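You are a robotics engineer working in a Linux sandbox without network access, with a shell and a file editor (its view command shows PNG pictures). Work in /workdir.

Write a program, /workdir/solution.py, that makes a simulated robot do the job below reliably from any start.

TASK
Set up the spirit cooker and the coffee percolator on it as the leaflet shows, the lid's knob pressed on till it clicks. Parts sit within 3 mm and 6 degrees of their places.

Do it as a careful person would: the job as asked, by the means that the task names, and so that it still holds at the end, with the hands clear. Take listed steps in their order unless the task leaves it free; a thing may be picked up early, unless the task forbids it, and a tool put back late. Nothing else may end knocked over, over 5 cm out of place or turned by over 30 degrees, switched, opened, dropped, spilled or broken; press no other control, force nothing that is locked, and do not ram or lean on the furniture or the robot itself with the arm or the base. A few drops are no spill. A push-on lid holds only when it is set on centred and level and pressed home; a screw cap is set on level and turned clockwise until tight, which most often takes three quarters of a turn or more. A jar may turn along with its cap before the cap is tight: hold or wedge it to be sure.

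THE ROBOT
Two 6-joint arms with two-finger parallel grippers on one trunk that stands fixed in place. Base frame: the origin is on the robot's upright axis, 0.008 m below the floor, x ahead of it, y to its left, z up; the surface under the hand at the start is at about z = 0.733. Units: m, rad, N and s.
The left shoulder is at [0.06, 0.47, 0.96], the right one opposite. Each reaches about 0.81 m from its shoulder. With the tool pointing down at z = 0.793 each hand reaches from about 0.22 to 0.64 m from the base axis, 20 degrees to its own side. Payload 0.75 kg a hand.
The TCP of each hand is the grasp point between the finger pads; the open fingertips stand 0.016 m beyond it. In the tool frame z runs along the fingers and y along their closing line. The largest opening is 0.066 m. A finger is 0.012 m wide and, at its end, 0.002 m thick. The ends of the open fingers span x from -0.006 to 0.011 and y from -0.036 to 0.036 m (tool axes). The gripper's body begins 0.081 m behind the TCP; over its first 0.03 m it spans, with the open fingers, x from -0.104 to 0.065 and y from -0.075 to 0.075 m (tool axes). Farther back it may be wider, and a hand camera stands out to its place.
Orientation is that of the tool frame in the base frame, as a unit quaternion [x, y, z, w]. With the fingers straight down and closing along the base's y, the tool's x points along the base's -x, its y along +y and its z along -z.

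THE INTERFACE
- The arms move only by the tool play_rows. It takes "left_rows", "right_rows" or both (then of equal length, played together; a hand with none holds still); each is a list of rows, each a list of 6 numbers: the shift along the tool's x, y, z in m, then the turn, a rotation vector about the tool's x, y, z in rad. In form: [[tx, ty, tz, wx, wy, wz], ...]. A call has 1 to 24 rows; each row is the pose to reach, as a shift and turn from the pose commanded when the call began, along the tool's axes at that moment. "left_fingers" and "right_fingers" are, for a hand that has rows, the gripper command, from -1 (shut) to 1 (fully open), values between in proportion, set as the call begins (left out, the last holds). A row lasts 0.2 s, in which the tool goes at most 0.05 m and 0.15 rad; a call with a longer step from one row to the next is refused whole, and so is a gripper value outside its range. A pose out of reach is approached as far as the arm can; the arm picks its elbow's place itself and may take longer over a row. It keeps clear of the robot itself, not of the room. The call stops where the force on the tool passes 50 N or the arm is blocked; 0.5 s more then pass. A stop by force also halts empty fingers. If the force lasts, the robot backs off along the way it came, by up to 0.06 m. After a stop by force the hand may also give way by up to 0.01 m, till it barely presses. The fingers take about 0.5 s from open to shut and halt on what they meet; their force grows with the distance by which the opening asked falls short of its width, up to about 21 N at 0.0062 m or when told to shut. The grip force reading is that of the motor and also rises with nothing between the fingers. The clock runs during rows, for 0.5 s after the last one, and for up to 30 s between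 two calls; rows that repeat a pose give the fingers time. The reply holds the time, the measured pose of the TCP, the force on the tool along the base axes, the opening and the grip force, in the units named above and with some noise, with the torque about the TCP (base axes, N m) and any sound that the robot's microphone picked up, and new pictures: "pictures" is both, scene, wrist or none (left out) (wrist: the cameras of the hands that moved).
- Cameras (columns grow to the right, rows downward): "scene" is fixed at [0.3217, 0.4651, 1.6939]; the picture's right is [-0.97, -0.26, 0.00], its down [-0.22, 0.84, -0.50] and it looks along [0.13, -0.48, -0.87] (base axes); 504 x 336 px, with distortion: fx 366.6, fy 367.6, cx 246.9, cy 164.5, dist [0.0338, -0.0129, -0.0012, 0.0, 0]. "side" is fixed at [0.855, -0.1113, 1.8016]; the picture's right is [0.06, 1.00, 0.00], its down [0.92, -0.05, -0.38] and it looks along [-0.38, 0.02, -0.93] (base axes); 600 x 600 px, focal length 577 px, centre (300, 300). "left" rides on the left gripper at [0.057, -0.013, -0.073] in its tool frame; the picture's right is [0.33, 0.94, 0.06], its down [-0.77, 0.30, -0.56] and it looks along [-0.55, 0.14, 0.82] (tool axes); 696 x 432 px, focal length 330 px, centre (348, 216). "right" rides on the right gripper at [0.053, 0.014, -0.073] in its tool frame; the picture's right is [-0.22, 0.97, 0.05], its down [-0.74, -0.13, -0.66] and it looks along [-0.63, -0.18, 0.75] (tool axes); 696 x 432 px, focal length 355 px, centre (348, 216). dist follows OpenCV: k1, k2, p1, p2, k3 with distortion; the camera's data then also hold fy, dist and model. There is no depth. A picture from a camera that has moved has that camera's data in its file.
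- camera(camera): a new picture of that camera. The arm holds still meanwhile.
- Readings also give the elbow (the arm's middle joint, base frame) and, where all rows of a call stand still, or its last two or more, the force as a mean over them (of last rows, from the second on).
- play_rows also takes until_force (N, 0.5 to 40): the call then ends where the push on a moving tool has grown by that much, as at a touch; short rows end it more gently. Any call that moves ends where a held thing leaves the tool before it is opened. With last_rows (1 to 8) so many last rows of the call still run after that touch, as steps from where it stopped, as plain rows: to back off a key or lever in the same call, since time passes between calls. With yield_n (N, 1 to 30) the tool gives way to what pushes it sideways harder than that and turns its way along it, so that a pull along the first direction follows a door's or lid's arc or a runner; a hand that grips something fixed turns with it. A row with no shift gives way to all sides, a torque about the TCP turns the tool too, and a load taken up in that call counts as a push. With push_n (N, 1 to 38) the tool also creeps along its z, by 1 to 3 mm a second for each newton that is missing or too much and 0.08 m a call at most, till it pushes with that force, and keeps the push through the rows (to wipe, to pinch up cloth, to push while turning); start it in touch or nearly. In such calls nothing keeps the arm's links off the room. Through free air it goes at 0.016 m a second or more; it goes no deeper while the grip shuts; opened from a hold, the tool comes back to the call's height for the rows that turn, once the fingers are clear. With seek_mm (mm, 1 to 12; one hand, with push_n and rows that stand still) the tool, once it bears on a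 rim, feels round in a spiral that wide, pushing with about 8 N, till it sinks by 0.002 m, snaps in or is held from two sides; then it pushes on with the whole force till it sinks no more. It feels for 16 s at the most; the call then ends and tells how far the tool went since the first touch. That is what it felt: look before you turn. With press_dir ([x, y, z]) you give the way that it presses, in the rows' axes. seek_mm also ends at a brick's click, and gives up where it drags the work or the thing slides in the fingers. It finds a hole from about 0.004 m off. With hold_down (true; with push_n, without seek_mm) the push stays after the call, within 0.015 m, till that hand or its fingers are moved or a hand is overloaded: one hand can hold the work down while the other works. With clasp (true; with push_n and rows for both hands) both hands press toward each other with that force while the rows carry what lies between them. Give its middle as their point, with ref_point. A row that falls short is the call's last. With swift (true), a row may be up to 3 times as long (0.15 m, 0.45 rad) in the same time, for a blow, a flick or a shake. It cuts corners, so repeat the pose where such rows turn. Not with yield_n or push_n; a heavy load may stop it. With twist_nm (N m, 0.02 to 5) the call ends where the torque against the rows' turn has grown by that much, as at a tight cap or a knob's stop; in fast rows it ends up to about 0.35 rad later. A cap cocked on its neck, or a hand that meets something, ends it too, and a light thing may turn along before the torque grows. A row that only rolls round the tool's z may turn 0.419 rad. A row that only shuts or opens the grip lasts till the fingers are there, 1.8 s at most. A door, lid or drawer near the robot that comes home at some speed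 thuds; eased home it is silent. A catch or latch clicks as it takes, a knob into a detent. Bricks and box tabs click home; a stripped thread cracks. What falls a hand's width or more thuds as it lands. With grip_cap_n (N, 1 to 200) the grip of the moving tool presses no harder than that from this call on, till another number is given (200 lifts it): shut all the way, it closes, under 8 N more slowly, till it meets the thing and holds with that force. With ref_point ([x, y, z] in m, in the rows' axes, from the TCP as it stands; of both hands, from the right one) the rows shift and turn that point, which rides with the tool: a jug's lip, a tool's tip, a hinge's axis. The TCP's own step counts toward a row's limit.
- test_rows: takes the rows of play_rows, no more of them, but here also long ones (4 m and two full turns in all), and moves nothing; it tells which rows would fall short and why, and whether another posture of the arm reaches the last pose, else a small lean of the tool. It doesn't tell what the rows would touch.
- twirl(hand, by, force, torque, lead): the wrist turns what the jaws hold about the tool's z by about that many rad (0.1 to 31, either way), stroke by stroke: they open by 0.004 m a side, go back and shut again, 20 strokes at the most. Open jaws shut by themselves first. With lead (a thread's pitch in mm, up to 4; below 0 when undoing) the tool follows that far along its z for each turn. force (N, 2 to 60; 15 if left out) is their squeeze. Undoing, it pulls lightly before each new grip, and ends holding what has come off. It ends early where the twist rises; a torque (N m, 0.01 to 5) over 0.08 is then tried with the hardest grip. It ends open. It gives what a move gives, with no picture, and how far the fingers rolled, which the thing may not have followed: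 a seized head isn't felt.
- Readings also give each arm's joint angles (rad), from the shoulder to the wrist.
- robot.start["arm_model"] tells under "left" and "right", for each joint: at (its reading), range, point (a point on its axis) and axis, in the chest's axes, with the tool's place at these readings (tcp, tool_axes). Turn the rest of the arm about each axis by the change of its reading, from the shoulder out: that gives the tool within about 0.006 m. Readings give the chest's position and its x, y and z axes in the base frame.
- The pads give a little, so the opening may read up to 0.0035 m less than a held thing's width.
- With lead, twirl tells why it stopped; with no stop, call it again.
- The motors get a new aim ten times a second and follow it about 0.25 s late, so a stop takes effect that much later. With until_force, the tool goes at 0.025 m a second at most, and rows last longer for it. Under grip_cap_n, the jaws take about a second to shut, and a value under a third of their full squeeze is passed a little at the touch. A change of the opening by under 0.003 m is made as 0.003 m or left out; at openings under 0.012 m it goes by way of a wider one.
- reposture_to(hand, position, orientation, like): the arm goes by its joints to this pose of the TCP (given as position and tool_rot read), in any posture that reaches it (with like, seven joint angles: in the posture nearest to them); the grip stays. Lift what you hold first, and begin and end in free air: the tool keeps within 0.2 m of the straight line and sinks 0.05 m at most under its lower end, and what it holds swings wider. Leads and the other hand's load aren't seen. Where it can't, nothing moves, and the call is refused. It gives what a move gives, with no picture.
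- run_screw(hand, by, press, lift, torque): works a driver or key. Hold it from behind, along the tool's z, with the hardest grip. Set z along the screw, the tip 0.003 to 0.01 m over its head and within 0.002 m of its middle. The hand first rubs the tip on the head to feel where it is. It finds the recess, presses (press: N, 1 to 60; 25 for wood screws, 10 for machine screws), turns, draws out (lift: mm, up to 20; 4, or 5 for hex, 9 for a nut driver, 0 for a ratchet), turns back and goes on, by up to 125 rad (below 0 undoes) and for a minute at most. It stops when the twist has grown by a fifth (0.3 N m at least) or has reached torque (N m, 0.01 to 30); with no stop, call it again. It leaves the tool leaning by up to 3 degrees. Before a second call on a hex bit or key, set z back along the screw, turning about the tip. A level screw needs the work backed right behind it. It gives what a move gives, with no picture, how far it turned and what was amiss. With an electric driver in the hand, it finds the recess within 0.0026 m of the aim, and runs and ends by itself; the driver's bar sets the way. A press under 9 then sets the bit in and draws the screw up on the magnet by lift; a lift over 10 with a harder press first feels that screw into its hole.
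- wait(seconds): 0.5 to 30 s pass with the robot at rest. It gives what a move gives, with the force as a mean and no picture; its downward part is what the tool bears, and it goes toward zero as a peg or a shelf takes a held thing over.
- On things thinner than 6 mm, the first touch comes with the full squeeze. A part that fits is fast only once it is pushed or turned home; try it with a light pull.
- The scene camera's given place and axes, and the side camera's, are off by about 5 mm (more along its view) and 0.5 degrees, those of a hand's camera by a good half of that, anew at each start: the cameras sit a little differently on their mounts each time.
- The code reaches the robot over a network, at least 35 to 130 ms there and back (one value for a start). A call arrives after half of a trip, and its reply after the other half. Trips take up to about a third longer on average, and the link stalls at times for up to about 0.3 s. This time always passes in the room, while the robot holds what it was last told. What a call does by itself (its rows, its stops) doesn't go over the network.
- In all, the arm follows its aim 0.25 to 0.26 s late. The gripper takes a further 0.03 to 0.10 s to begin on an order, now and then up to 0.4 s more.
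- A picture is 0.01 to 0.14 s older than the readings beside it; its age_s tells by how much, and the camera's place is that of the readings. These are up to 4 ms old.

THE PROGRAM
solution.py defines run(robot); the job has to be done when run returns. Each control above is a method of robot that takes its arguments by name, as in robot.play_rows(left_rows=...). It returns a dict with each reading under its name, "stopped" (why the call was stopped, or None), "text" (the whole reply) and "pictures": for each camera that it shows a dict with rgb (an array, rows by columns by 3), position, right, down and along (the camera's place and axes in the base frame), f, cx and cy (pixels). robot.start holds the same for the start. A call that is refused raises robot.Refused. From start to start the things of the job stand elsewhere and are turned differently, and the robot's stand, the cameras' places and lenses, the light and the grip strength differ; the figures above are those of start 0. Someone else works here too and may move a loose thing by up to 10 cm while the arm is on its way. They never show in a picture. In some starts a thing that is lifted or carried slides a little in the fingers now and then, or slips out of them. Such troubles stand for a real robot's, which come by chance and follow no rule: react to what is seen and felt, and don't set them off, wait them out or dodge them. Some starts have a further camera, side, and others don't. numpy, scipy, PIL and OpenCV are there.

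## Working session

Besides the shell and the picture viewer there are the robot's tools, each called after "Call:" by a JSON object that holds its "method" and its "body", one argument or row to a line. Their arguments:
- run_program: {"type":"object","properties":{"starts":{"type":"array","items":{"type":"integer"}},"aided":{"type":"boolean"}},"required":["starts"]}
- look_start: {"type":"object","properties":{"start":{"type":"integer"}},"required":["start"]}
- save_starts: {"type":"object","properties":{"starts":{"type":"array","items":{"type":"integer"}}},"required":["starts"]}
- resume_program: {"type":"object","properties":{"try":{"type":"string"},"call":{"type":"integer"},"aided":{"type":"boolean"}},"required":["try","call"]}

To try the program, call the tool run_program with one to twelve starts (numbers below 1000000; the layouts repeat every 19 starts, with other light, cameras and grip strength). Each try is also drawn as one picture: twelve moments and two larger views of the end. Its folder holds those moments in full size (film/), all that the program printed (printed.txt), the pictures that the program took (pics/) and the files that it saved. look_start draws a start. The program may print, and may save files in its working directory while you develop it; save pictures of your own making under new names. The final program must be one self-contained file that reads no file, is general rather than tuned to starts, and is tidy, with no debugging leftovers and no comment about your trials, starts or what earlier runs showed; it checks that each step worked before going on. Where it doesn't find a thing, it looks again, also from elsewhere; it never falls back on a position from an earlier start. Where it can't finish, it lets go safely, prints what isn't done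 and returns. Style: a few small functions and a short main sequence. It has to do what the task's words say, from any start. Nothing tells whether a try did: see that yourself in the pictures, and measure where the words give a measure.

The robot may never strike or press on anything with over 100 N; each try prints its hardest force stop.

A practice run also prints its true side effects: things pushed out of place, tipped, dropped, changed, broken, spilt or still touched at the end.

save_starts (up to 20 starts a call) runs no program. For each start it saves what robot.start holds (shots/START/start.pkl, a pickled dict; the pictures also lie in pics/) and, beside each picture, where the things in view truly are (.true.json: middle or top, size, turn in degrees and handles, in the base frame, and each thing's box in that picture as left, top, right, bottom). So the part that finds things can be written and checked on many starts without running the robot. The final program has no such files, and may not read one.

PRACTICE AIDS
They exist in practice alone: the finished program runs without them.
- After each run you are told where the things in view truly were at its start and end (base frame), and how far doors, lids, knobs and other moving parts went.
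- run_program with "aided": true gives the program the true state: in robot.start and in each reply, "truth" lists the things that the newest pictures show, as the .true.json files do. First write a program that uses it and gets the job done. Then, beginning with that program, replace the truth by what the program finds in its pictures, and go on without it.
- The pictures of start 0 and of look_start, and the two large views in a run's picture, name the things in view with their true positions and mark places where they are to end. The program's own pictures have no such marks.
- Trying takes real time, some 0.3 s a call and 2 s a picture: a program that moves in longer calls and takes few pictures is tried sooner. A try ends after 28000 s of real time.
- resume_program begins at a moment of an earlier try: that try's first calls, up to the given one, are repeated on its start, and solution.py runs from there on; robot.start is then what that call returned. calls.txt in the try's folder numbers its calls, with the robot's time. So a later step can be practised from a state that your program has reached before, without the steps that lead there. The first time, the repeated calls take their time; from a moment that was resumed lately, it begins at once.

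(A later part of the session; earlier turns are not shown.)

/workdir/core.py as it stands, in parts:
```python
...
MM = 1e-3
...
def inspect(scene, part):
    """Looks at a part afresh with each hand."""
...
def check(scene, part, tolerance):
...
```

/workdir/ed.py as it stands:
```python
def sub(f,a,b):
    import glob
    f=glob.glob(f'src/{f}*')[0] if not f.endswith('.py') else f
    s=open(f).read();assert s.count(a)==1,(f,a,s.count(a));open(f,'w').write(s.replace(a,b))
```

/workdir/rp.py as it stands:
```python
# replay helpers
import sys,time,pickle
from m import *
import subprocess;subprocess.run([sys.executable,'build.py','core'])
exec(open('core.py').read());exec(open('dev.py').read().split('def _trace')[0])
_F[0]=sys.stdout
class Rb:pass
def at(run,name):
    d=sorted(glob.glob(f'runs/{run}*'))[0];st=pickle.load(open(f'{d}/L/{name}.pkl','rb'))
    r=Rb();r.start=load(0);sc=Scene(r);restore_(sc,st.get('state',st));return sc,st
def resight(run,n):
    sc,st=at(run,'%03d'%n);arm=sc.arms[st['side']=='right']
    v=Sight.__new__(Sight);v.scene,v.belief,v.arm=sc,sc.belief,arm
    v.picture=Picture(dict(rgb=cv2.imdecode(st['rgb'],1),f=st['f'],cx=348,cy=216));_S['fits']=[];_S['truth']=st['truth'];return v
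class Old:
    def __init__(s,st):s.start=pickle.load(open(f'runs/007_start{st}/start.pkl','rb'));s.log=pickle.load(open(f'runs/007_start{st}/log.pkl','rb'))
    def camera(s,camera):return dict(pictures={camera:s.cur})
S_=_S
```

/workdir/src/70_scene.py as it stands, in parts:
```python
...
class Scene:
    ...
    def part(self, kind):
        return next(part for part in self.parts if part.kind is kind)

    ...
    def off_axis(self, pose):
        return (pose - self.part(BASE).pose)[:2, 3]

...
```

```bash
cd /workdir && cat src/80_plan.py; cat build.py; cat dev.py
```

```text
# ---------------------------------------------------------------- planning

LEANS = turn(Y, -np.arange(-.7, 1.01, .1)) @ DOWN
EASY_TORQUE = 9     # N m; the shoulder lifts only a little more than this
LANE_MARGIN = np.array([5, 8, 8, 8, 8, 8, 8, 16]) * MM


def hand_discs(opening):
    """The underside of the hand as level discs: x, y, z in the tool frame, and radius."""
    levels = [(16, -1, 9, 0, 2), (2, -6, 12, 1, 8), (-12, -11, 15, 3, 14), (-27, -16, 18, 4, 20),
              (-42, -21, 22, 6, 27), (-58, -21, 28, 6, 28)]
    fingers = [(x, side * (y + opening / MM / 2), z, 1) for z, x0, x1, y0, y1 in levels
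               for x in (x0, (x0 + x1) / 2, x1) for y in (y0, y1) for side in (-1, 1)]
    palm = [(x, y, -81, 19) for x in (-20, 15, 48) for y in (-58, -29, 0, 29, 58)]
    bracket = [(x, y, -81, 19) for x in (-87, -55) for y in (-15, 15)]
    return np.array(fingers + palm + bracket + [(45, 0, -140, 40), (-80, 0, -130, 30), (0, 0, -200, 25)]) * MM


def obstacles(scene, but):
    """Upright rings: x, y, z of the top, inner and outer radius."""
    size = scene.belief.scale * MM
    margin = .014 * bool(but and but.kind.righted)      # a toppled part may lie right beside the rack
    rack = [(x, y, scene.table.pose[2, 3] + RACK - 3 * MM, 0, radius - margin) for x, y, radius in scene.rack]
    return rack + [(*apply(part.pose, ring[:3]), *ring[3:]) for part in scene.parts
                   if part.score and but not in (part, part.parent) for ring in np.array(part.kind.bulk) * size]


def arm_balls(arm, angles):
    """Centres of balls of about 5 cm radius that hold forearm and hand."""
    elbow, wrist = (arm.forward(angles, joints)[..., None, :3, 3] for joints in (3, 4))
    hand = np.array([(0, 0, -.02, 1), (.02, -.035, -.1, 1), (.02, .035, -.1, 1), (-.065, 0, -.11, 1)])
    return np.concatenate([wrist + (elbow - wrist) * np.linspace(0, 1, 5)[:, None],
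                           (hand @ np.swapaxes(arm.forward(angles), -1, -2))[..., :3]], -2)


def clearance(scene, arm, poses, angles, discs, but=None):
    """For each tool pose, the least gap to parts and table."""
    balls, rings = arm_balls(arm, angles), obstacles(scene, but)
    points = np.concatenate([discs[:, :3] @ poses[:, :3, :3].swapaxes(1, 2) + poses[:, None, :3, 3],
                             balls[:, :5] - [0, 0, .04]], 1)
    radii = np.r_[discs[:, 3], [.04] * 5]
    lowest = points[..., 2] - np.outer(np.sin(tilt(poses)), np.r_[discs[:, 3], [0] * 5])
    gap = (lowest - scene.table.pose[2, 3] + .01 * (radii < .002)).min(1)       # the fingertips may touch the table
    for x, y, top, inner, outer in rings:
        apart = np.hypot(points[..., 0] - x, points[..., 1] - y)
        gap = np.minimum(gap, np.maximum(np.maximum(apart - outer, inner - apart) - radii, points[..., 2] - top).min(1))
    return gap


def elbow_room(scene, arm, angles):
    """For each posture, the gap to the other arm."""
    other = scene.other(arm)
    return norm(arm_balls(arm, angles)[:, :, None] - arm_balls(other, other.angles), axis=-1).min((1, 2)) - .125


def body_room(poses):
    """For each tool pose, the gap between the hand and the robot's frame."""
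    discs = hand_discs(OPEN)
    return (poses[..., 0, :3] @ discs[:, :3].T - discs[:, 3]).min(-1) + poses[..., 0, 3] - .185


def tightness(gap):
    return np.where(gap > -.002, 4 * np.exp(-gap / .008), np.inf)


def effort(scene, arm, poses, opening, lift, but=None):
    """How awkward each tool pose is to come down to from so far above; infinite if it cannot be done."""
    shape, poses = poses.shape[:-2], poses.reshape(-1, 4, 4)
    _, first, copies = np.unique((poses.reshape(-1, 16) @ np.sqrt(np.arange(2, 18) * np.pi + 1)).round(8), True, True)
    poses, cost = poses[first], 0.
    for height in lift, 0:
        angles = arm.inverse(shift(z=height) @ poses)
        margin = np.minimum(angles - LIMITS[0], LIMITS[1] - angles) - [0, .04, .03, .1, .08, .15]
        strain = (1 - margin / [.3, .1, .4, .5, .3, .4]).clip(0) ** 2
        cost = cost + np.where((margin > 0).all(1), strain.sum(1), np.inf)
    cost += np.where(body_room(poses) > 0, 2 * tilt(poses @ DOWN) ** 2, np.inf)
    for mishap in arm.mishaps:      # what has gone wrong is tried another way
        cost += 2 * np.exp(-norm((poses - mishap) / [.5, .5, .5, .1], axis=(1, 2)) ** 2)
    cost += .1 * angles[:, 3] ** 2 + .03 * angles[:, 5] ** 2
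    torque = 5.66 * np.sin(angles[:, 1] + .2) + 3 * np.sin(angles[:, 1] + angles[:, 2])
    torque += (but.kind.weight if but else 0) * norm(poses[:, :2, 3] - arm.shoulder[:2], axis=1)
    cost += 3 * (torque - EASY_TORQUE).clip(0) ** 2
    able = np.isfinite(cost)
    cost[able] += tightness(clearance(scene, arm, poses[able], angles[able], hand_discs(opening), but))
    return cost[copies].reshape(shape)


def grips(kind, scale):
    """Tool poses, in the part's frame, that hold it."""
    x, y, z = np.multiply(kind.grip, scale * MM)
    around = spins(1 if x else 24)
    if kind is POT:         # clear of handle and spout
        around = around[abs(around[:, 0, 0]) > .7]
    holds = shift(x, y, z + 8 * MM) @ spins(2 if x or y else 1)[:, None] @ LEANS @ shift(*-PAD)
    return (around[:, None, None] @ holds).reshape(-1, 4, 4)


def seats(scene, part):
    """Poses in which the part would sit right on its bearer."""
    kind, x, z = part.kind.seat
    size, bearer = scene.belief.scale * MM, scene.part(kind)
    poses = bearer.pose @ spins(3 if part.kind.symmetry else 24) @ shift(x * size, 0, z * size)
    if part.kind is POT:    # handle square to one of the rests
        poses = poses @ turn(Z, -np.pi / 2)
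    taken = [other.pose for other in scene.parts
             if other.kind is part.kind and other is not part and (other.seated or other.parent is bearer)]
    return np.array([pose for pose in poses if all(norm((pose - other)[:2, 3]) > .02 for other in taken)])


def transfer_costs(scene, part, goals):
    """Grips, and the effort by arm, grip and goal of bringing the part there."""
    kind, holder = part.kind, scene.holder(part)
    holds = inv(part.local)[None] if holder else grips(kind, scene.belief.scale)
    stages = [(goals, kind.depth * MM + (.015 if holder else .025), 1)]
    if not holder:
        stages.append((part.pose[None], max(.05, part.sunk + .02), 1))
    if kind is BASE:                                    # too heavy to lift at arm's length, so it is slid
        stages += [(glide(part.pose, goals, share), 0, .3) for share in (1 / 3, 2 / 3)]
    costs = np.array([sum(weight * effort(scene, arm, poses @ holds[:, None], kind.opening * MM, lift, part)
                          for poses, lift, weight in stages) + (0 if holder in (None, arm) else np.inf)
                      for arm in scene.arms])
    return holds, costs + 6 * holds[:, 2, :1].clip(max=0) ** 2      # the camera should not look over the part


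def choose_transfer(scene, part, goals, extra):
    """The arm, the grip and the goal that cost least."""
    holds, costs = transfer_costs(scene, part, goals)
    if not np.isfinite(costs + extra).any():
        raise OutOfReach(f'no hand can carry the {part.kind.name} to its place')
    arm, hold, goal = np.unravel_index((costs + extra).argmin(), costs.shape)
    return scene.arms[arm], holds[hold], goals[goal]


def footprint(part):
    """Discs that cover the part from above: x, y, radius."""
    return [(*apply(part.pose, ring[:3])[:2], ring[4]) for ring in np.array(part.kind.bulk) * part.belief.scale * MM]


def gaps_to(spots, discs):
    discs = np.array(discs)
    return (norm(spots[..., None, :] - discs[:, :2], axis=-1) - discs[:, 2]).min(-1)


def crowding(gap):
    return 14 * np.exp(-gap / .015)


def table_spots(scene, radius):
    """Points where a thing of this radius stands safely on the table, clear of the rack."""
    spots = np.mgrid[.2:.7:.01, -.7:.5:.01].reshape(2, -1).T
    inside = (spots @ scene.border[:, :2].T + scene.border[:, 2]).max(1) < -.6 * radius
    return spots[inside & (gaps_to(spots, scene.rack) > radius + .004)]


def best_spots(spots, cost, count):
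    """Numbers of the cheapest spots that lie some way apart."""
    for _ in range(count):
        yield (best := cost.argmin())
        cost = np.where(norm(spots - spots[best], axis=1) < .035, np.inf, cost)


def righting(scene, part, poses, cost):
    """A toppled part is turned back as it is set down, or else laid where a leaning hand can take it."""
    holds = grips(part.kind, scene.belief.scale)
    leaning = poses @ holds[tilt(inv(part.stance) @ holds @ DOWN) < .9, None]
    later = np.min([effort(scene, arm, leaning, OPEN, .05, part) for arm in scene.arms], (0, 1))
    return np.r_[poses @ inv(part.stance), poses], np.r_[cost, cost + 15 + later.clip(0, 20)]


def side_spots(scene, part, near=None):
    """Free poses on the table near a part or a point, and their costs."""
    radius = .075 if part.kind is POT else part.kind.radius
    spots = table_spots(scene, radius)
    discs = [disc for other in scene.parts if other is not part for disc in footprint(other)]
    discs += [(*spot, BASE.radius + margin) for spot, margin in zip(lane(scene, scene.station), LANE_MARGIN)]
    cost = crowding(gaps_to(spots, discs) - radius - .01)
    cost += 8 * norm(spots - (part.pose[:2, 3] if near is None else near), axis=1)
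    cost += 500 * (scene.reach(spots) - .58).clip(0) ** 2
    best, turns = list(best_spots(spots, cost, 8)), spins(24)
    poses = scene.table.pose @ np.concatenate([shift(*spot) @ turns for spot in spots[best]])
    cost = cost[best].repeat(len(turns))
    return righting(scene, part, poses, cost) if part.kind.righted else (poses, cost)


def filling_cost(scene, rests, sockets):
    """Least effort of putting the rests into each row of sockets."""
    costs = [transfer_costs(scene, rest, sockets.reshape(-1, 4, 4))[1].min((0, 1)).clip(0, 50).reshape(sockets.shape[:2])
             for rest in rests]
    return np.min([sum(cost[:, i] for cost, i in zip(costs, order)) for order in permutations(range(len(rests)))], 0)


def destinations(scene, part):
    """Poses in which a part may end, and what each costs the rests that are still to come."""
    rests = [rest for rest in scene.parts if rest.kind is REST and not rest.seated and rest is not part]
    if part.kind is BASE:
        poses = scene.table.pose @ shift(*scene.station) @ spins(24)
        sockets = poses[:, None] @ spins(3) @ shift(REST.seat[1] * MM, 0, REST.seat[2] * MM)
        return poses, filling_cost(scene, rests, sockets) + .3 * abs(heading(inv(part.pose) @ poses))
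    poses = seats(scene, part)
    if part.kind is REST:
        return poses, filling_cost(scene, rests, np.array([np.delete(poses, i, 0) for i in range(len(poses))]))
    return poses, 0.


def lane(scene, stations):
    """Points that the base's middle passes on its way to each station."""
    return np.linspace(scene.part(BASE).pose[:2, 3], stations, 9)[1:]


def in_the_way(scene):
    return [part for part in scene.parts if part.kind not in (BASE, REST) and part.parent is scene.table
            and (gaps_to(lane(scene, scene.station), footprint(part)) < BASE.radius + LANE_MARGIN).any()]


def rehearse(scene, station):
    """Effort of the whole job with the base at this station."""
    scene.station, saved = station, [(part, part.local) for part in scene.parts]
    steps = [(part, side_spots) for part in in_the_way(scene)]
    total = sum(3 + 100 * part.kind.radius for part, _ in steps)
    for part, places in steps + [(part, destinations) for part in scene.parts]:
        goals, extra = places(scene, part)
        cost = transfer_costs(scene, part, goals)[1].min((0, 1)).clip(0, 100)
        best = (cost + extra).argmin()
        total += cost[best] + .1 * cost[best] ** 2
        part.local, part.seated = inv(scene.table.pose) @ goals[best], True
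    for part, local in saved:
        part.local, part.seated = local, False
    return total


def choose_station(scene):
    """Where both hands can best work on the base."""
    spots = table_spots(scene, BASE.radius)
    cost = 30. * (gaps_to(lane(scene, spots), scene.rack).min(0) < BASE.radius)
    for part in scene.parts:
        if part.kind not in (BASE, REST):
            gaps = gaps_to(lane(scene, spots), footprint(part)) - BASE.radius
            cost += np.where(gaps.min(0) < .008, np.inf, crowding(gaps[-1])).clip(0, 3 + 100 * part.kind.radius)
    for arm in scene.arms:
        fetches_rests = arm.sign * scene.part(REST).pose[1, 3] > 0
        cost += (2000 if fetches_rests else 500) * (norm(spots - arm.shoulder[:2], axis=1) - .55).clip(0) ** 2
    return min(spots[list(best_spots(spots, cost, 8))], key=lambda spot: rehearse(scene, spot))


def travel(scene, arm, pose, opening=None):
    """Up, across and down to the pose, as high as it takes to pass over everything."""
    discs, load = hand_discs(max(arm.width, opening or 0)), arm.load
    if load:
        discs = np.r_[discs, [(*apply(load.local, [x, y, 0]), outer) for x, y, *_, outer in np.array(load.kind.bulk) * MM]]
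    ends = arm.forward(np.array([arm.angles, arm.solve(shift(max(0, -body_room(pose))) @ pose)]))
    best = None
    for height in np.arange(ends[:, 2, 3].min(), max(1.15, ends[:, 2, 3].min() + .01), .02):
        up, down = (arm.inverse(np.linspace(end, shift(z=max(0, height - end[2, 3])) @ end, 4)).clip(*LIMITS) for end in ends)
        across = np.linspace(up[-1], down[-1], 40)
        gap = np.min([clearance(scene, arm, arm.forward(across), across, discs, load), elbow_room(scene, arm, across)])
        if best is None or gap > best[0] + .002:
            best = gap, up, down
        if gap > .035:
            break
    gap, up, down = best
    if gap < -.005:
        raise Trouble(f'the {arm.side} arm has no free way')
    for path in up[1:], down[-1:], down[-2::-1]:
        if abs(path[-1] - arm.angles).max() > .03:
            arm.follow(path, opening)


def park(scene, arm):
    if arm.sign * arm.tool.pose[1, 3] < .38 or arm.tool.pose[2, 3] < .98:
        travel(scene, arm, shift(.35, .45 * arm.sign, 1.02) @ DOWN, None if arm.load else OPEN)


def view(scene, arm, target, distance, dislike):
    """Looks at a point from where dislike(direction of sight) and effort are least; returns what is seen."""
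    poses = np.tile((spins(24)[:, None] @ LEANS).reshape(-1, 4, 4), (3, 1, 1))
    farther = np.repeat([0, .05, .1], len(poses) // 3)
    cameras = poses @ arm.mount
    sight = cameras[:, :3, :3] @ unit([0, -.2, 1])      # beside the fingers
    poses[:, :3, 3] = target - (distance + farther)[:, None] * sight - cameras[:, :3, 3]
    cost = effort(scene, arm, shift(z=-.02) @ poses, OPEN, .02) + dislike(sight) + 15 * farther
    cost += tightness(elbow_room(scene, arm, arm.inverse(poses)) - .01)
    if not np.isfinite(cost.min()):
        return []
    travel(scene, arm, poses[cost.argmin()], OPEN)
    return scene.look(arm)
import sys,glob
s='\n'.join(open(f).read().rstrip('\n')+'\n\n' for f in sorted(glob.glob('src/*.py'))).rstrip('\n')+'\n'
open('core.py','w').write(s)
if len(sys.argv)>1 and sys.argv[1]=='dev':
    s+='\n\n'+open('dev.py').read()
    for f in sys.argv[2:]:
        if '@' not in f:s+='\n\n'+open(f).read();continue
        import pickle,base64,zlib
        run,name,*call=f.split('@');d=glob.glob(f'runs/{run}*')[0];st=pickle.load(open(f'{d}/L/{name}.pkl','rb'))
        start=pickle.load(open('shots/0/start.pkl','rb'))
        for p in start['pictures'].values():del p['rgb']
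        s+='\nRESUME_=%r\n'%base64.b64encode(zlib.compress(pickle.dumps((st.get('state',st),start,int(call[0] if call else name[2:])))))
if len(sys.argv)==1 or sys.argv[1]=='dev':open('solution.py','w').write(s)
# ---- development harness
import pickle as _pk, time as _t, copy as _cp, os as _os, traceback as _tb
np.set_printoptions(suppress=True, linewidth=220)
_F=[None];_S=dict(n=0,looks=0,truth=[],t=0,scene=None,fits=[])
def P_(*a):
    if _F[0] is None:_F[0]=open('out.txt','w');_os.makedirs('L',exist_ok=True)
    print(*a,file=_F[0],flush=True)
def mm_(v,k=1):return (np.asarray(v)*1e3).round(k).tolist()
def tau_(o,h):
    q=o[h+'_joint angles'][0]*(-1 if h=='left' else 1);r=np.array(o[h+'_position'])-[.06,.47 if h=='left' else -.47,.96]
    return (np.cross(r,o[h+'_force'])+o[h+'_wrist_torque'])@[-np.sin(q),np.cos(q),0]
class Wrap:
    def __init__(s,r):s.r=r;s.start=r.start;s.Refused=r.Refused
    def __deepcopy__(s,m):return None
    def __getattr__(s,n):
        def f(**k):
            o=getattr(s.r,n)(**k);_S['n']+=1
            if o.get('pictures') and 'truth' in o:_S['truth']=o['truth']
            if n!='camera':
                _S['t']=o.get('time_s');h='left' if 'left_rows' in k else 'right'
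                ex=[l for l in o['text'].split('\n') if not l.startswith(('left_','right_','time_s','chest','truth','stops so')) and 'allow a turn' not in l]
                if 'time_s' in o:P_('   .',_S['n'],_S['t'],h[0],len(k.get(h+'_rows',[])),mm_(o[h+'_position']),o[h+'_force'],'w',mm_(o[h+'_width']),'S%.1f'%tau_(o,h),*ex)
                _S.setdefault('raw',[]).append((_S['n'],k,{a:b for a,b in o.items() if a.startswith(h) or a=='time_s'}))
            return o
        return f
def state_(sc):
    fr=sc.belief.frames
    return dict(cov=sc.belief.cov.copy(),scale=sc.belief.scale,frames=[(f.local.copy(),f.joint.copy(),fr.index(f.parent) if f.parent else None) for f in fr],
      parts=[{k:_cp.copy(v) for k,v in vars(p).items() if isinstance(v,(bool,float,int,np.floating,np.integer,np.bool_,np.ndarray))} for p in sc.parts],order=[fr.index(p) for p in sc.parts],kinds=[(LEAFLET+TOPPLED).index(p.kind) for p in sc.parts],
      scene={k:_cp.deepcopy(v) for k,v in vars(sc).items() if k not in('belief','table','arms','parts')},
      arms=[({k:_cp.copy(v) for k,v in vars(a).items() if isinstance(v,(float,int,str,np.ndarray))},sc.parts.index(a.load) if a.load else None) for a in sc.arms])
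def restore_(sc,st):
    fr=sc.belief.frames;sc.belief.cov=st['cov'].copy();sc.belief.scale=st['scale'];vars(sc).update(st['scene'])
    for f,(l,j,p) in zip(fr,st['frames']):f.local,f.joint,f.parent=l,j,None if p is None else fr[p]
    if 'order' in st:sc.parts=[fr[i] for i in st['order']]
    for p,d in zip(sc.parts,st['parts']):vars(p).update(d)
    for p,k in zip(sc.parts,st.get('kinds',[])):p.kind=(LEAFLET+TOPPLED)[k]
    for a,(d,l) in zip(sc.arms,st['arms']):vars(a).update(d);a.load=None if l is None else sc.parts[l]
def true_(p,T):
    M,k=p.pose,p.kind
    while k.righted:M,k=M@p.belief.grow@k.stance@inv(p.belief.grow),k.righted
    c=apply(M,np.array([5.9e-3*(k is POT),0,k.height/2])*p.belief.scale)
    t=min((t for t in T if t['name'].split()[-1]==p.kind.name.split()[-1]),key=lambda t:norm(c-t['centre']),default=None)
    return '' if t is None else ' d%s tilt %.0f/%s'%(mm_(c-t['centre'],0),np.degrees(tilt(M)),t['tilt'])
def overlay_(v,seen,z=1):
    im=cv2.resize(v.picture.rgb.astype(np.uint8),None,fx=z,fy=z,interpolation=cv2.INTER_CUBIC)
    for p in v.scene.parts:
        if p.score:
            M=inv(v.arm.camera.pose)@p.pose;u=np.int32((v.picture.project(apply(M,v.outline(p.kind,p)(M)[:,:3]))+.5)*z)
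            im[u[:,1],u[:,0]]=(0,255,0) if p in seen else (255,0,255) if p.found else (255,0,0)
    return np.ascontiguousarray(im[::-1,::-1])
_study,_track,_fit,_loosen=Sight.study,Sight.track,Picture.fit,Frame.loosen
def fit_(s,*a,**k):
    _S['fit']=_fit(s,*a,**k);return _S['fit']
def loosen_(s,*a,**k):
    _S['loose']=True;return _loosen(s,*a,**k)
def track_(s,p,*a,**k):
    _S['loose']=False;_S['fit']=None;b=inv(s.arm.camera.pose)@p.pose;r=_track(s,p,*a,**k);f=_S['fit']
    if f and f.length:_S['fits'].append((p,r,f.score,f.length,_S['loose'],to_vector(inv(b)@inv(s.arm.camera.pose)@p.pose)))
    return r
def report_(s,T):
    out=[]
    for p,r,sc,ln,lo,d in _S['fits']:
        if r or not p.found or p.parent is not s.scene.table:
            out.append('      %s%d %s %.2f/%d%s'%(p.kind.name.split()[-1],s.scene.parts.index(p),'ok' if r else '--' if p.found else 'LOST',sc,ln,' MOVED'*bool(lo)+(' miss%d'%p.misses if p.misses>0 else ''))+((' step%s'%mm_(d[:3])+' %.1fdeg'%np.degrees(norm(d[3:]))) if r else '')+true_(p,T))
    return '\n'.join(out)
def study_(s,*a,**k):
    t0=_t.time();st=state_(s.scene);_S['fits']=[];seen=_study(s,*a,**k);n=_S['looks'];_S['looks']+=1
    P_('  look',n,s.arm.side,'call',_S['n'],'%.1fs'%(_t.time()-t0),'scale %.4f table %.4f'%(s.belief.scale,s.scene.table.pose[2,3]),'missing',[p.kind.name for p in s.scene.parts if not p.found]);P_(report_(s,_S['truth']))
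    cv2.imwrite('L/%03d.jpg'%n,overlay_(s,seen)[...,::-1],[1,92])
    _pk.dump(dict(state=st,side=s.arm.side,rgb=cv2.imencode('.png',s.picture.rgb.astype(np.uint8))[1],f=s.picture.focal,truth=_S['truth']),open('L/%03d.pkl'%n,'wb'))
    return seen
Sight.track,Picture.fit,Frame.loosen=track_,fit_,loosen_
def _trace(name):
    f=globals()[name]
    def g(*a,**k):
        lab=' '.join(x.kind.name if isinstance(x,Part) else x.side for x in a if isinstance(x,(Part,Arm)));t0=_t.time()
        if name in('assemble','move_base','press_knob','set_aside'):_pk.dump(state_(a[0]),open('L/at%d.pkl'%_S['n'],'wb'))
        P_(name,lab,'call',_S['n'])
        try:r=f(*a,**k)
        except Trouble as e:P_('TROUBLE in',name,e);raise
        if name in('align','lower'):
            pt=a[2]
            P_(' =>',name,mm_(apply(a[0].tool.pose,pt)-apply(a[1],pt)),'rot',mm_(to_vector(inv(a[1])@a[0].tool.pose)[3:],0))
        if name=='choose_transfer':P_(' =>',r[0].side,'lean %.2f'%tilt(r[1]@DOWN),'%.1fs'%(_t.time()-t0))
        if name=='assemble':P_(' => seat error',mm_(seat_error(*a)))
        return r
    globals()[name]=g
for _n in 'survey align lower pick place let_go move_base assemble view choose_transfer press_knob set_aside inspect lift trim centre climb bring_nearer'.split():
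    if _n in globals():_trace(_n)
_run=run
def run(robot):
    Sight.study=study_;t0=_t.time();P_('start')
    w=Wrap(robot)
    if 'RESUME_' in globals():
        import base64,zlib
        st,w.start,_S['n']=_pk.loads(zlib.decompress(base64.b64decode(RESUME_)));init=Scene.__init__
        def init_(s,r):
            init(s,r);restore_(s,st);o=r.wait(seconds=.5)
            for a in s.arms:a.read(o)
            for p,d in zip(s.parts,st['parts']):
                if 'votes' not in d:p.confirmed=True;p.votes[0]=1
        Scene.__init__=init_
    try:_run(w)
    except Exception as e:P_(_tb.format_exc());print('CRASH',repr(e)[:80])
    finally:_pk.dump(_S.get('raw'),open('raw.pkl','wb'));P_('END real %.0fs cpu %.0fs'%(_t.time()-t0,_t.process_time()))
```

```bash
cd /workdir && cat ed.py && python - <<'E'
from ed import sub
sub('90','''    for _ in range(2):
        if norm(scene.off_axis(part.pose)) < tolerance:
            return
        bearer, seat''','''    for _ in range(2):
        if norm(scene.off_axis(part.pose)) > tolerance:
            inspect(scene, part)
            check(scene, part, 3.6 * MM)
        if norm(scene.off_axis(part.pose)) < tolerance:
            return
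        bearer, seat''')
E
python build.py dev && python -c "import solution" && cat an5.py
```

```text
def sub(f,a,b):
    import glob
    f=glob.glob(f'src/{f}*')[0] if not f.endswith('.py') else f
    s=open(f).read();assert s.count(a)==1,(f,a,s.count(a));open(f,'w').write(s.replace(a,b))
# believed vs true offsets from the base axis at the start of the step after each part
from rp import *
import re
for d in sorted(sum((glob.glob(a) for a in sys.argv[1:]),[])):
    txt=open(d+'/out.txt').read();run=d[5:]+'/'
    looks={int(a):int(b) for a,b in re.findall(r'  look (\d+) \w+ call (\d+)',txt)};out=[]
    for kind,nxt in((POT,'assemble stem'),(STEM,'assemble basket'),(BASKET,'assemble lid'),(LID,'assemble knob')):
        m=re.search(nxt+r' call (\d+)',txt)
        if not m:continue
        c=int(m.group(1));st=pickle.load(open(f'{d}/L/at{c}.pkl','rb'));r=Rb();r.start=load(0);sc=Scene(r);restore_(sc,st)
        last={}
        for n in [n for n in looks if looks[n]<=c][-12:]:
            for t in pickle.load(open(f'{d}/L/{n:03d}.pkl','rb'))['truth']:
                k=t['name'].split()[-1];p=np.array(t['centre'][:2]);a=np.radians(t['yaw'])
                last[k]=p-.0059*sc.belief.scale*np.array([np.cos(a),np.sin(a)])*(k=='pot')
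        b=(apply(sc.part(kind).pose,[0,0,kind.height/2])-sc.part(BASE).pose[:3,3])[:2]*1e3
        out.append('%s b(%.1f,%.1f) t(%.1f,%.1f)'%(kind.name[:4],*b,*((last[kind.name]-last['base'])*1e3)))
    print(d[5:],' | '.join(out))
```

Call:
{"method": "run_program", "body": {
  "starts": [43,44,45,46,47,48,49,50,51,52,53,40],
  "aided": true
}}

```text
start 43: the program ran to its end; ended at 779 s after 643 calls; force stops 0; side effects: none; picture: runs/025_start43/film.png
truly, at the start (base frame, m): spirit cooker base middle [0.508, -0.029, 0.755], turned 110.0 degrees; brass spirit burner middle [0.273, 0.093, 0.751], turned 62.0 degrees; pot rest middle [0.296, 0.238, 0.762], turned -8.0 degrees; pot rest middle [0.286, 0.204, 0.762], turned 0.0 degrees; pot rest middle [0.293, 0.182, 0.762], turned 0.0 degrees; orange wind shield middle [0.472, 0.197, 0.762], turned 28.0 degrees; blue percolator pot middle [0.514, -0.221, 0.777], turned -172.0 degrees; percolator stem middle [0.365, -0.115, 0.773], turned 91.0 degrees; percolator basket middle [0.355, -0.45, 0.749], turned -91.0 degrees; percolator lid middle [0.479, -0.418, 0.748], turned 8.0 degrees; amber lid knob middle [0.351, -0.197, 0.741], turned -15.0 degrees
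truly, at the end (base frame, m): spirit cooker base middle [0.402, 0.032, 0.755], turned 104.0 degrees; brass spirit burner middle [0.402, 0.032, 0.764], turned 106.0 degrees; pot rest middle [0.431, 0.002, 0.792], turned -46.0 degrees; pot rest middle [0.413, 0.073, 0.792], turned 74.0 degrees; orange wind shield middle [0.401, 0.033, 0.79], turned -31.0 degrees; blue percolator pot middle [0.397, 0.029, 0.85], turned -137.0 degrees; percolator stem middle [0.402, 0.032, 0.85], turned 59.0 degrees; percolator basket middle [0.402, 0.033, 0.873], turned 113.0 degrees; percolator lid middle [0.401, 0.033, 0.907], turned -94.0 degrees; amber lid knob middle [0.401, 0.033, 0.929], turned -150.0 degrees

start 44: the program ran to its end; ended at 736 s after 625 calls; force stops 0; side effects: none; picture: runs/025_start44/film.png
truly, at the start (base frame, m): spirit cooker base middle [0.494, 0.011, 0.742], turned 158.0 degrees; brass spirit burner middle [0.324, 0.116, 0.738], turned 142.0 degrees; pot rest middle [0.321, 0.29, 0.749], turned 13.0 degrees; pot rest middle [0.33, 0.219, 0.749], turned 17.0 degrees; pot rest middle [0.344, 0.174, 0.749], turned 4.0 degrees; orange wind shield middle [0.497, 0.299, 0.749], turned -160.0 degrees; blue percolator pot middle [0.588, -0.161, 0.764], turned 4.0 degrees; percolator stem middle [0.45, -0.226, 0.76], turned -63.0 degrees; percolator basket middle [0.55, -0.363, 0.736], turned 112.0 degrees; percolator lid middle [0.385, -0.439, 0.735], turned 75.0 degrees; amber lid knob middle [0.366, -0.042, 0.729], turned -65.0 degrees
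truly, at the end (base frame, m): spirit cooker base middle [0.35, -0.009, 0.742], turned -177.0 degrees; brass spirit burner middle [0.35, -0.009, 0.751], turned -145.0 degrees; pot rest middle [0.385, 0.014, 0.779], turned 32.0 degrees; pot rest middle [0.352, -0.051, 0.779], turned -87.0 degrees; pot rest middle [0.312, 0.01, 0.779], turned 153.0 degrees; orange wind shield middle [0.349, -0.01, 0.777], turned -138.0 degrees; blue percolator pot middle [0.351, -0.014, 0.836], turned -55.0 degrees; percolator stem middle [0.349, -0.009, 0.836], turned -31.0 degrees; percolator basket middle [0.349, -0.009, 0.859], turned 154.0 degrees; percolator lid middle [0.347, -0.009, 0.893], turned 126.0 degrees; amber lid knob middle [0.347, -0.009, 0.915], turned -40.0 degrees

start 45: the program ran to its end; ended at 1346 s after 1204 calls; force stops 0; side effects: none; picture: runs/025_start45/film.png
truly, at the start (base frame, m): spirit cooker base middle [0.51, 0.015, 0.746], turned 103.0 degrees; brass spirit burner middle [0.294, 0.07, 0.742], turned 7.0 degrees; pot rest middle [0.285, 0.269, 0.753], turned 6.0 degrees; pot rest middle [0.288, 0.241, 0.753], turned -4.0 degrees; pot rest middle [0.294, 0.175, 0.753], turned 6.0 degrees; orange wind shield middle [0.524, 0.2, 0.753], turned 85.0 degrees; blue percolator pot middle [0.566, -0.225, 0.769], turned 50.0 degrees; percolator stem middle [0.393, -0.211, 0.765], turned 39.0 degrees; percolator basket middle [0.363, -0.321, 0.74], turned 166.0 degrees; percolator lid middle [0.383, -0.477, 0.738], turned 141.0 degrees; amber lid knob middle [0.234, 0.215, 0.732], turned -124.0 degrees
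truly, at the end (base frame, m): spirit cooker base middle [0.332, 0.013, 0.746], turned 45.0 degrees; brass spirit burner middle [0.332, 0.013, 0.755], turned 34.0 degrees; pot rest middle [0.374, 0.025, 0.785], turned 15.0 degrees; pot rest middle [0.32, -0.029, 0.785], turned -105.0 degrees; pot rest middle [0.3, 0.045, 0.785], turned 135.0 degrees; orange wind shield middle [0.332, 0.013, 0.783], turned 112.0 degrees; blue percolator pot middle [0.336, 0.017, 0.846], turned 46.0 degrees; percolator stem middle [0.332, 0.014, 0.846], turned 74.0 degrees; percolator basket middle [0.332, 0.014, 0.87], turned -89.0 degrees; percolator lid middle [0.332, 0.012, 0.906], turned -86.0 degrees; amber lid knob middle [0.332, 0.012, 0.929], turned -71.0 degrees
the wind shield does not sit right
the pot does not sit right

start 46: the program ran to its end; ended at 818 s after 664 calls; force stops 0; side effects: none; picture: runs/025_start46/film.png
truly, at the start (base frame, m): spirit cooker base middle [0.541, -0.061, 0.759], turned 81.0 degrees; brass spirit burner middle [0.362, -0.065, 0.755], turned 41.0 degrees; pot rest middle [0.386, 0.214, 0.766], turned -5.0 degrees; pot rest middle [0.394, 0.171, 0.766], turned 14.0 degrees; pot rest middle [0.395, 0.122, 0.766], turned 8.0 degrees; orange wind shield middle [0.608, -0.309, 0.766], turned -46.0 degrees; blue percolator pot middle [0.392, -0.331, 0.781], turned -70.0 degrees; percolator stem middle [0.589, 0.143, 0.777], turned 32.0 degrees; percolator basket middle [0.401, -0.523, 0.753], turned -136.0 degrees; percolator lid middle [0.628, -0.493, 0.752], turned 52.0 degrees; amber lid knob middle [0.387, -0.164, 0.745], turned 69.0 degrees
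truly, at the end (base frame, m): spirit cooker base middle [0.391, -0.023, 0.759], turned 91.0 degrees; brass spirit burner middle [0.391, -0.024, 0.768], turned 37.0 degrees; pot rest middle [0.413, -0.059, 0.796], turned -59.0 degrees; pot rest middle [0.411, 0.014, 0.796], turned 62.0 degrees; pot rest middle [0.349, -0.024, 0.796], turned -179.0 degrees; orange wind shield middle [0.39, -0.023, 0.794], turned -43.0 degrees; blue percolator pot middle [0.386, -0.026, 0.854], turned -149.0 degrees; percolator stem middle [0.391, -0.023, 0.854], turned 0.0 degrees; percolator basket middle [0.391, -0.023, 0.876], turned -108.0 degrees; percolator lid middle [0.392, -0.024, 0.911], turned 120.0 degrees; amber lid knob middle [0.392, -0.024, 0.933], turned 34.0 degrees

start 47: the program ran to its end; ended at 859 s after 684 calls; force stops 0; side effects: none; picture: runs/025_start47/film.png
truly, at the start (base frame, m): spirit cooker base middle [0.532, -0.119, 0.745], turned -94.0 degrees; brass spirit burner middle [0.388, -0.05, 0.741], turned 29.0 degrees; pot rest middle [0.424, 0.163, 0.753], turned 5.0 degrees; pot rest middle [0.413, 0.124, 0.753], turned 0.0 degrees; pot rest middle [0.423, 0.067, 0.753], turned -7.0 degrees; orange wind shield middle [0.597, 0.129, 0.753], turned 64.0 degrees; blue percolator pot middle [0.577, -0.374, 0.769], turned 108.0 degrees; percolator stem middle [0.405, -0.315, 0.765], turned -18.0 degrees; percolator basket middle [0.382, -0.461, 0.739], turned -58.0 degrees; percolator lid middle [0.534, -0.642, 0.737], turned 152.0 degrees; amber lid knob middle [0.369, -0.218, 0.731], turned -106.0 degrees
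truly, at the end (base frame, m): spirit cooker base middle [0.403, -0.064, 0.745], turned -149.0 degrees; brass spirit burner middle [0.403, -0.064, 0.755], turned 29.0 degrees; pot rest middle [0.358, -0.065, 0.785], turned -179.0 degrees; pot rest middle [0.425, -0.024, 0.785], turned 60.0 degrees; pot rest middle [0.426, -0.103, 0.785], turned -59.0 degrees; orange wind shield middle [0.403, -0.063, 0.783], turned 65.0 degrees; blue percolator pot middle [0.403, -0.057, 0.847], turned 92.0 degrees; percolator stem middle [0.404, -0.063, 0.847], turned 0.0 degrees; percolator basket middle [0.403, -0.063, 0.872], turned -18.0 degrees; percolator lid middle [0.403, -0.063, 0.908], turned -144.0 degrees; amber lid knob middle [0.403, -0.063, 0.932], turned -55.0 degrees

start 48: the program ran to its end; ended at 763 s after 649 calls; force stops 0; side effects: none; picture: runs/025_start48/film.png
truly, at the start (base frame, m): spirit cooker base middle [0.565, -0.012, 0.745], turned -120.0 degrees; brass spirit burner middle [0.562, -0.41, 0.741], turned 70.0 degrees; pot rest middle [0.36, 0.326, 0.753], turned -12.0 degrees; pot rest middle [0.368, 0.243, 0.753], turned 4.0 degrees; pot rest middle [0.352, 0.199, 0.753], turned -13.0 degrees; orange wind shield middle [0.521, -0.27, 0.753], turned -123.0 degrees; blue percolator pot middle [0.645, 0.318, 0.769], turned 31.0 degrees; percolator stem middle [0.359, -0.225, 0.764], turned 81.0 degrees; percolator basket middle [0.372, -0.028, 0.739], turned 157.0 degrees; percolator lid middle [0.401, -0.411, 0.738], turned 162.0 degrees; amber lid knob middle [0.347, -0.107, 0.731], turned -65.0 degrees
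truly, at the end (base frame, m): spirit cooker base middle [0.381, 0.026, 0.745], turned -106.0 degrees; brass spirit burner middle [0.381, 0.027, 0.755], turned 41.0 degrees; pot rest middle [0.423, 0.014, 0.784], turned -17.0 degrees; pot rest middle [0.37, 0.069, 0.784], turned 104.0 degrees; pot rest middle [0.349, -0.003, 0.784], turned -137.0 degrees; orange wind shield middle [0.38, 0.026, 0.782], turned -118.0 degrees; blue percolator pot middle [0.386, 0.027, 0.845], turned 12.0 degrees; percolator stem middle [0.381, 0.026, 0.845], turned -107.0 degrees; percolator basket middle [0.381, 0.025, 0.869], turned 140.0 degrees; percolator lid middle [0.38, 0.025, 0.905], turned 82.0 degrees; amber lid knob middle [0.38, 0.025, 0.928], turned -158.0 degrees

start 49: the program ran to its end; ended at 795 s after 671 calls; force stops 0; side effects: none; picture: runs/025_start49/film.png
truly, at the start (base frame, m): spirit cooker base middle [0.411, -0.102, 0.76], turned -84.0 degrees; brass spirit burner middle [0.376, 0.077, 0.756], turned -42.0 degrees; pot rest middle [0.322, 0.286, 0.767], turned 19.0 degrees; pot rest middle [0.332, 0.239, 0.767], turned -12.0 degrees; pot rest middle [0.345, 0.162, 0.767], turned 13.0 degrees; orange wind shield middle [0.544, 0.16, 0.767], turned -176.0 degrees; blue percolator pot middle [0.582, -0.229, 0.783], turned 82.0 degrees; percolator stem middle [0.39, -0.419, 0.779], turned -175.0 degrees; percolator basket middle [0.503, -0.369, 0.754], turned -96.0 degrees; percolator lid middle [0.622, -0.379, 0.752], turned -10.0 degrees; amber lid knob middle [0.411, 0.222, 0.746], turned -17.0 degrees
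truly, at the end (base frame, m): spirit cooker base middle [0.374, -0.047, 0.76], turned -28.0 degrees; brass spirit burner middle [0.375, -0.047, 0.769], turned -22.0 degrees; pot rest middle [0.395, -0.008, 0.799], turned 62.0 degrees; pot rest middle [0.33, -0.049, 0.799], turned -178.0 degrees; pot rest middle [0.397, -0.085, 0.799], turned -58.0 degrees; orange wind shield middle [0.375, -0.047, 0.797], turned 113.0 degrees; blue percolator pot middle [0.374, -0.042, 0.86], turned 93.0 degrees; percolator stem middle [0.375, -0.047, 0.859], turned -141.0 degrees; percolator basket middle [0.375, -0.046, 0.884], turned -62.0 degrees; percolator lid middle [0.373, -0.047, 0.92], turned 27.0 degrees; amber lid knob middle [0.373, -0.047, 0.943], turned 167.0 degrees

start 50: the program ran to its end; ended at 790 s after 678 calls; force stops 0; side effects: none; picture: runs/025_start50/film.png
truly, at the start (base frame, m): spirit cooker base middle [0.562, 0.019, 0.756], turned 1.0 degrees; brass spirit burner middle [0.425, 0.037, 0.752], turned 62.0 degrees; pot rest middle [0.405, 0.363, 0.763], turned 6.0 degrees; pot rest middle [0.387, 0.325, 0.763], turned -15.0 degrees; pot rest middle [0.386, 0.243, 0.763], turned 1.0 degrees; orange wind shield middle [0.667, 0.246, 0.763], turned -147.0 degrees; blue percolator pot middle [0.521, -0.18, 0.779], turned 4.0 degrees; percolator stem middle [0.386, -0.163, 0.775], turned -164.0 degrees; percolator basket middle [0.314, -0.345, 0.75], turned 17.0 degrees; percolator lid middle [0.448, -0.33, 0.748], turned -84.0 degrees; amber lid knob middle [0.425, -0.055, 0.742], turned 16.0 degrees
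truly, at the end (base frame, m): spirit cooker base middle [0.375, -0.011, 0.756], turned -15.0 degrees; brass spirit burner middle [0.376, -0.012, 0.765], turned 32.0 degrees; pot rest middle [0.333, -0.023, 0.795], turned -165.0 degrees; pot rest middle [0.387, 0.032, 0.795], turned 74.0 degrees; pot rest middle [0.406, -0.043, 0.795], turned -45.0 degrees; orange wind shield middle [0.375, -0.01, 0.793], turned -144.0 degrees; blue percolator pot middle [0.38, -0.014, 0.855], turned -15.0 degrees; percolator stem middle [0.376, -0.013, 0.855], turned -149.0 degrees; percolator basket middle [0.376, -0.013, 0.879], turned 114.0 degrees; percolator lid middle [0.375, -0.012, 0.915], turned -39.0 degrees; amber lid knob middle [0.375, -0.012, 0.938], turned -135.0 degrees

start 51: the program ran to its end; ended at 931 s after 796 calls; force stops 0; side effects: none; picture: runs/025_start51/film.png
truly, at the start (base frame, m): spirit cooker base middle [0.617, -0.076, 0.748], turned -165.0 degrees; brass spirit burner middle [0.432, 0.071, 0.744], turned 126.0 degrees; pot rest middle [0.382, 0.336, 0.755], turned -10.0 degrees; pot rest middle [0.392, 0.295, 0.755], turned 0.0 degrees; pot rest middle [0.378, 0.249, 0.755], turned -6.0 degrees; orange wind shield middle [0.614, -0.288, 0.755], turned -149.0 degrees; blue percolator pot middle [0.561, 0.195, 0.77], turned 21.0 degrees; percolator stem middle [0.468, -0.111, 0.766], turned 97.0 degrees; percolator basket middle [0.399, -0.347, 0.742], turned 16.0 degrees; percolator lid middle [0.648, -0.457, 0.741], turned 88.0 degrees; amber lid knob middle [0.504, 0.049, 0.735], turned -84.0 degrees
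truly, at the end (base frame, m): spirit cooker base middle [0.411, -0.011, 0.748], turned -152.0 degrees; brass spirit burner middle [0.411, -0.012, 0.757], turned 121.0 degrees; pot rest middle [0.369, -0.01, 0.785], turned 178.0 degrees; pot rest middle [0.434, 0.025, 0.785], turned 58.0 degrees; pot rest middle [0.432, -0.049, 0.785], turned -62.0 degrees; orange wind shield middle [0.411, -0.012, 0.784], turned -147.0 degrees; blue percolator pot middle [0.416, -0.013, 0.844], turned -31.0 degrees; percolator stem middle [0.411, -0.011, 0.843], turned 110.0 degrees; percolator basket middle [0.411, -0.011, 0.866], turned -46.0 degrees; percolator lid middle [0.412, -0.01, 0.901], turned 149.0 degrees; amber lid knob middle [0.412, -0.01, 0.923], turned 6.0 degrees
the base is not where it was

start 52: the program ran to its end; ended at 898 s after 779 calls; force stops 0; side effects: none; picture: runs/025_start52/film.png
truly, at the start (base frame, m): spirit cooker base middle [0.546, -0.023, 0.75], turned 142.0 degrees; brass spirit burner middle [0.392, 0.148, 0.746], turned -174.0 degrees; pot rest middle [0.409, 0.354, 0.758], turned 6.0 degrees; pot rest middle [0.415, 0.305, 0.758], turned 2.0 degrees; pot rest middle [0.41, 0.264, 0.758], turned 7.0 degrees; orange wind shield middle [0.572, -0.229, 0.758], turned -115.0 degrees; blue percolator pot middle [0.366, -0.039, 0.773], turned -129.0 degrees; percolator stem middle [0.568, 0.224, 0.769], turned -36.0 degrees; percolator basket middle [0.581, -0.382, 0.744], turned -11.0 degrees; percolator lid middle [0.389, -0.185, 0.742], turned -104.0 degrees; amber lid knob middle [0.345, 0.088, 0.736], turned 7.0 degrees
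truly, at the end (base frame, m): spirit cooker base middle [0.373, -0.034, 0.75], turned 89.0 degrees; brass spirit burner middle [0.373, -0.034, 0.76], turned 115.0 degrees; pot rest middle [0.396, 0.004, 0.789], turned 59.0 degrees; pot rest middle [0.328, -0.034, 0.789], turned 179.0 degrees; pot rest middle [0.394, -0.072, 0.789], turned -61.0 degrees; orange wind shield middle [0.372, -0.035, 0.787], turned -30.0 degrees; blue percolator pot middle [0.367, -0.036, 0.85], turned -148.0 degrees; percolator stem middle [0.373, -0.035, 0.85], turned -28.0 degrees; percolator basket middle [0.372, -0.034, 0.874], turned 83.0 degrees; percolator lid middle [0.373, -0.033, 0.91], turned -92.0 degrees; amber lid knob middle [0.373, -0.033, 0.933], turned 38.0 degrees

start 53: the program ran to its end; ended at 808 s after 673 calls; force stops 0; side effects: none; picture: runs/025_start53/film.png
truly, at the start (base frame, m): spirit cooker base middle [0.547, -0.02, 0.754], turned -101.0 degrees; brass spirit burner middle [0.347, -0.535, 0.75], turned 107.0 degrees; pot rest middle [0.314, 0.231, 0.761], turned 0.0 degrees; pot rest middle [0.317, 0.203, 0.761], turned -7.0 degrees; pot rest middle [0.327, 0.127, 0.761], turned 16.0 degrees; orange wind shield middle [0.488, 0.183, 0.761], turned 73.0 degrees; blue percolator pot middle [0.566, -0.273, 0.777], turned -55.0 degrees; percolator stem middle [0.358, -0.276, 0.772], turned -143.0 degrees; percolator basket middle [0.399, -0.064, 0.748], turned -93.0 degrees; percolator lid middle [0.459, -0.539, 0.746], turned -157.0 degrees; amber lid knob middle [0.398, 0.017, 0.74], turned 96.0 degrees
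truly, at the end (base frame, m): spirit cooker base middle [0.353, -0.001, 0.754], turned -104.0 degrees; brass spirit burner middle [0.353, -0.002, 0.763], turned 166.0 degrees; pot rest middle [0.395, -0.01, 0.792], turned -14.0 degrees; pot rest middle [0.322, -0.032, 0.792], turned -134.0 degrees; pot rest middle [0.341, 0.041, 0.792], turned 107.0 degrees; orange wind shield middle [0.352, 0.0, 0.79], turned 16.0 degrees; blue percolator pot middle [0.359, 0.002, 0.852], turned 16.0 degrees; percolator stem middle [0.353, 0.0, 0.852], turned -129.0 degrees; percolator basket middle [0.352, 0.001, 0.875], turned -113.0 degrees; percolator lid middle [0.353, 0.001, 0.911], turned -84.0 degrees; amber lid knob middle [0.353, 0.001, 0.933], turned -126.0 degrees

start 40: the program ran to its end; ended at 570 s after 396 calls; force stops 1, the hardest at 50 N; side effects: none; picture: runs/025_start40/film.png
truly, at the start (base frame, m): spirit cooker base middle [0.534, -0.02, 0.744], turned -159.0 degrees; brass spirit burner middle [0.435, 0.434, 0.74], turned -101.0 degrees; pot rest middle [0.32, 0.311, 0.751], turned 12.0 degrees; pot rest middle [0.331, 0.283, 0.751], turned 6.0 degrees; pot rest middle [0.322, 0.262, 0.751], turned 6.0 degrees; orange wind shield middle [0.51, 0.247, 0.751], turned -61.0 degrees; blue percolator pot middle [0.64, -0.208, 0.766], turned -105.0 degrees; percolator stem middle [0.485, -0.243, 0.762], turned -134.0 degrees; percolator basket middle [0.353, -0.041, 0.738], turned -127.0 degrees; percolator lid middle [0.684, -0.381, 0.737], turned 48.0 degrees; amber lid knob middle [0.364, 0.14, 0.73], turned 101.0 degrees
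truly, at the end (base frame, m): spirit cooker base middle [0.358, 0.001, 0.744], turned 179.0 degrees; brass spirit burner middle [0.358, 0.001, 0.753], turned 179.0 degrees; pot rest middle [0.322, 0.022, 0.781], turned 149.0 degrees; pot rest middle [0.394, 0.022, 0.781], turned 29.0 degrees; pot rest middle [0.29, 0.282, 0.721], turned 5.0 degrees; orange wind shield middle [0.51, 0.247, 0.751], turned -61.0 degrees; blue percolator pot middle [0.64, -0.208, 0.766], turned -105.0 degrees; percolator stem middle [0.485, -0.243, 0.762], turned -134.0 degrees; percolator basket middle [0.409, -0.158, 0.738], turned -131.0 degrees; percolator lid middle [0.684, -0.381, 0.737], turned 48.0 degrees; amber lid knob middle [0.364, 0.14, 0.73], turned 101.0 degrees
the left arm was stopped: stopped in row 1 (left hand): the force on the tool passed its limit at 50 N (the readings are from after the stop); the commanded pose is now the measured one
the fingers do not get down to the pot rest
the fingers do not get down to the pot rest
the fingers do not get down to the pot rest
the pot rest is not between the fingers
the pot rest is not where it was
no hand can carry the pot rest to its place
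Not done: the pot rest is not in its place.
Not done: the wind shield is not in its place.
Not done: the pot is not in its place.
Not done: the stem is not in its place.
Not done: the basket is not in its place.
Not done: the lid is not in its place.
Not done: the knob is not in its place.
Not done: the knob is not pressed on.
```

```bash
cd /workdir && cat lg.sh seg.sh; grep -n "TROUBLE\|^assemble\|^set_aside\|^move_base\|stopped" runs/025_start40/out.txt | cut -c1-200 | head -40
```

```text
#!/bin/bash
# lg.sh RUN [from-call to-call]: compact log
f=$(ls -d runs/$1*|head -1)/out.txt
if [ -z "$2" ]; then grep -E "^(TROUBLE|assemble|move_base|press_knob|choose_transfer|END| => (left|right|seat))" $f | cut -c1-150
else awk -v a=$2 -v b=$3 '/^   \. /{n=$2} n>=a&&n<=b' $f | grep -vE "^(align|lower) " | cut -c1-${4:-130}; fi
#!/bin/bash
# seg.sh RUN 'start pattern' 'end pattern' [occurrence] [grep filter]
f=$(ls -d runs/$1|head -1)/out.txt
awk -v a="$2" -v b="$3" -v k=${4:-1} 'on&&$0~b{print;exit} $0~a{n++; if(n==k)on=1} on' $f | grep -vE "^(align|lower) " | grep -E "${5:-.}" | sed -E 's/ scale [0-9.]+ table [0-9.]+//; s/ missing \[\]//; s/, /,/g; s/^ +/ /; s/^ \. ([0-9]+) [0-9.]+/ . \1/' | cut -c1-140
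63:move_base base call 19
64:set_aside basket call 19
186:assemble burner call 86
294:assemble pot rest call 142
409:assemble pot rest call 187
590:set_aside pot rest call 260
619:   . 276 445.2 l 4 [289.6, 289.1, 738.5] [0.8, 0.5, 1.4] w 29.6 S-0.5 stopped in row 1 (left hand): the force on the tool passed its limit at 50 N (the readings are from after the stop); the comma
620:TROUBLE in pick the left arm was stopped: stopped in row 1 (left hand): the force on the tool passed its limit at 50 N (the readings are from after the stop); the commanded pose is now the measure
621:TROUBLE in set_aside the left arm was stopped: stopped in row 1 (left hand): the force on the tool passed its limit at 50 N (the readings are from after the stop); the commanded pose is now the me
634:set_aside pot rest call 285
658:TROUBLE in pick the fingers do not get down to the pot rest
659:TROUBLE in set_aside the fingers do not get down to the pot rest
671:set_aside pot rest call 305
698:TROUBLE in pick the fingers do not get down to the pot rest
699:TROUBLE in set_aside the fingers do not get down to the pot rest
711:set_aside pot rest call 328
735:TROUBLE in pick the fingers do not get down to the pot rest
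736:TROUBLE in set_aside the fingers do not get down to the pot rest
748:set_aside pot rest call 348
780:TROUBLE in pick the pot rest is not between the fingers
781:TROUBLE in set_aside the pot rest is not between the fingers
793:set_aside pot rest call 373
802:TROUBLE in pick the pot rest is not where it was
803:TROUBLE in set_aside the pot rest is not where it was
820:set_aside pot rest call 387
822:TROUBLE in choose_transfer no hand can carry the pot rest to its place
823:TROUBLE in set_aside no hand can carry the pot rest to its place
```

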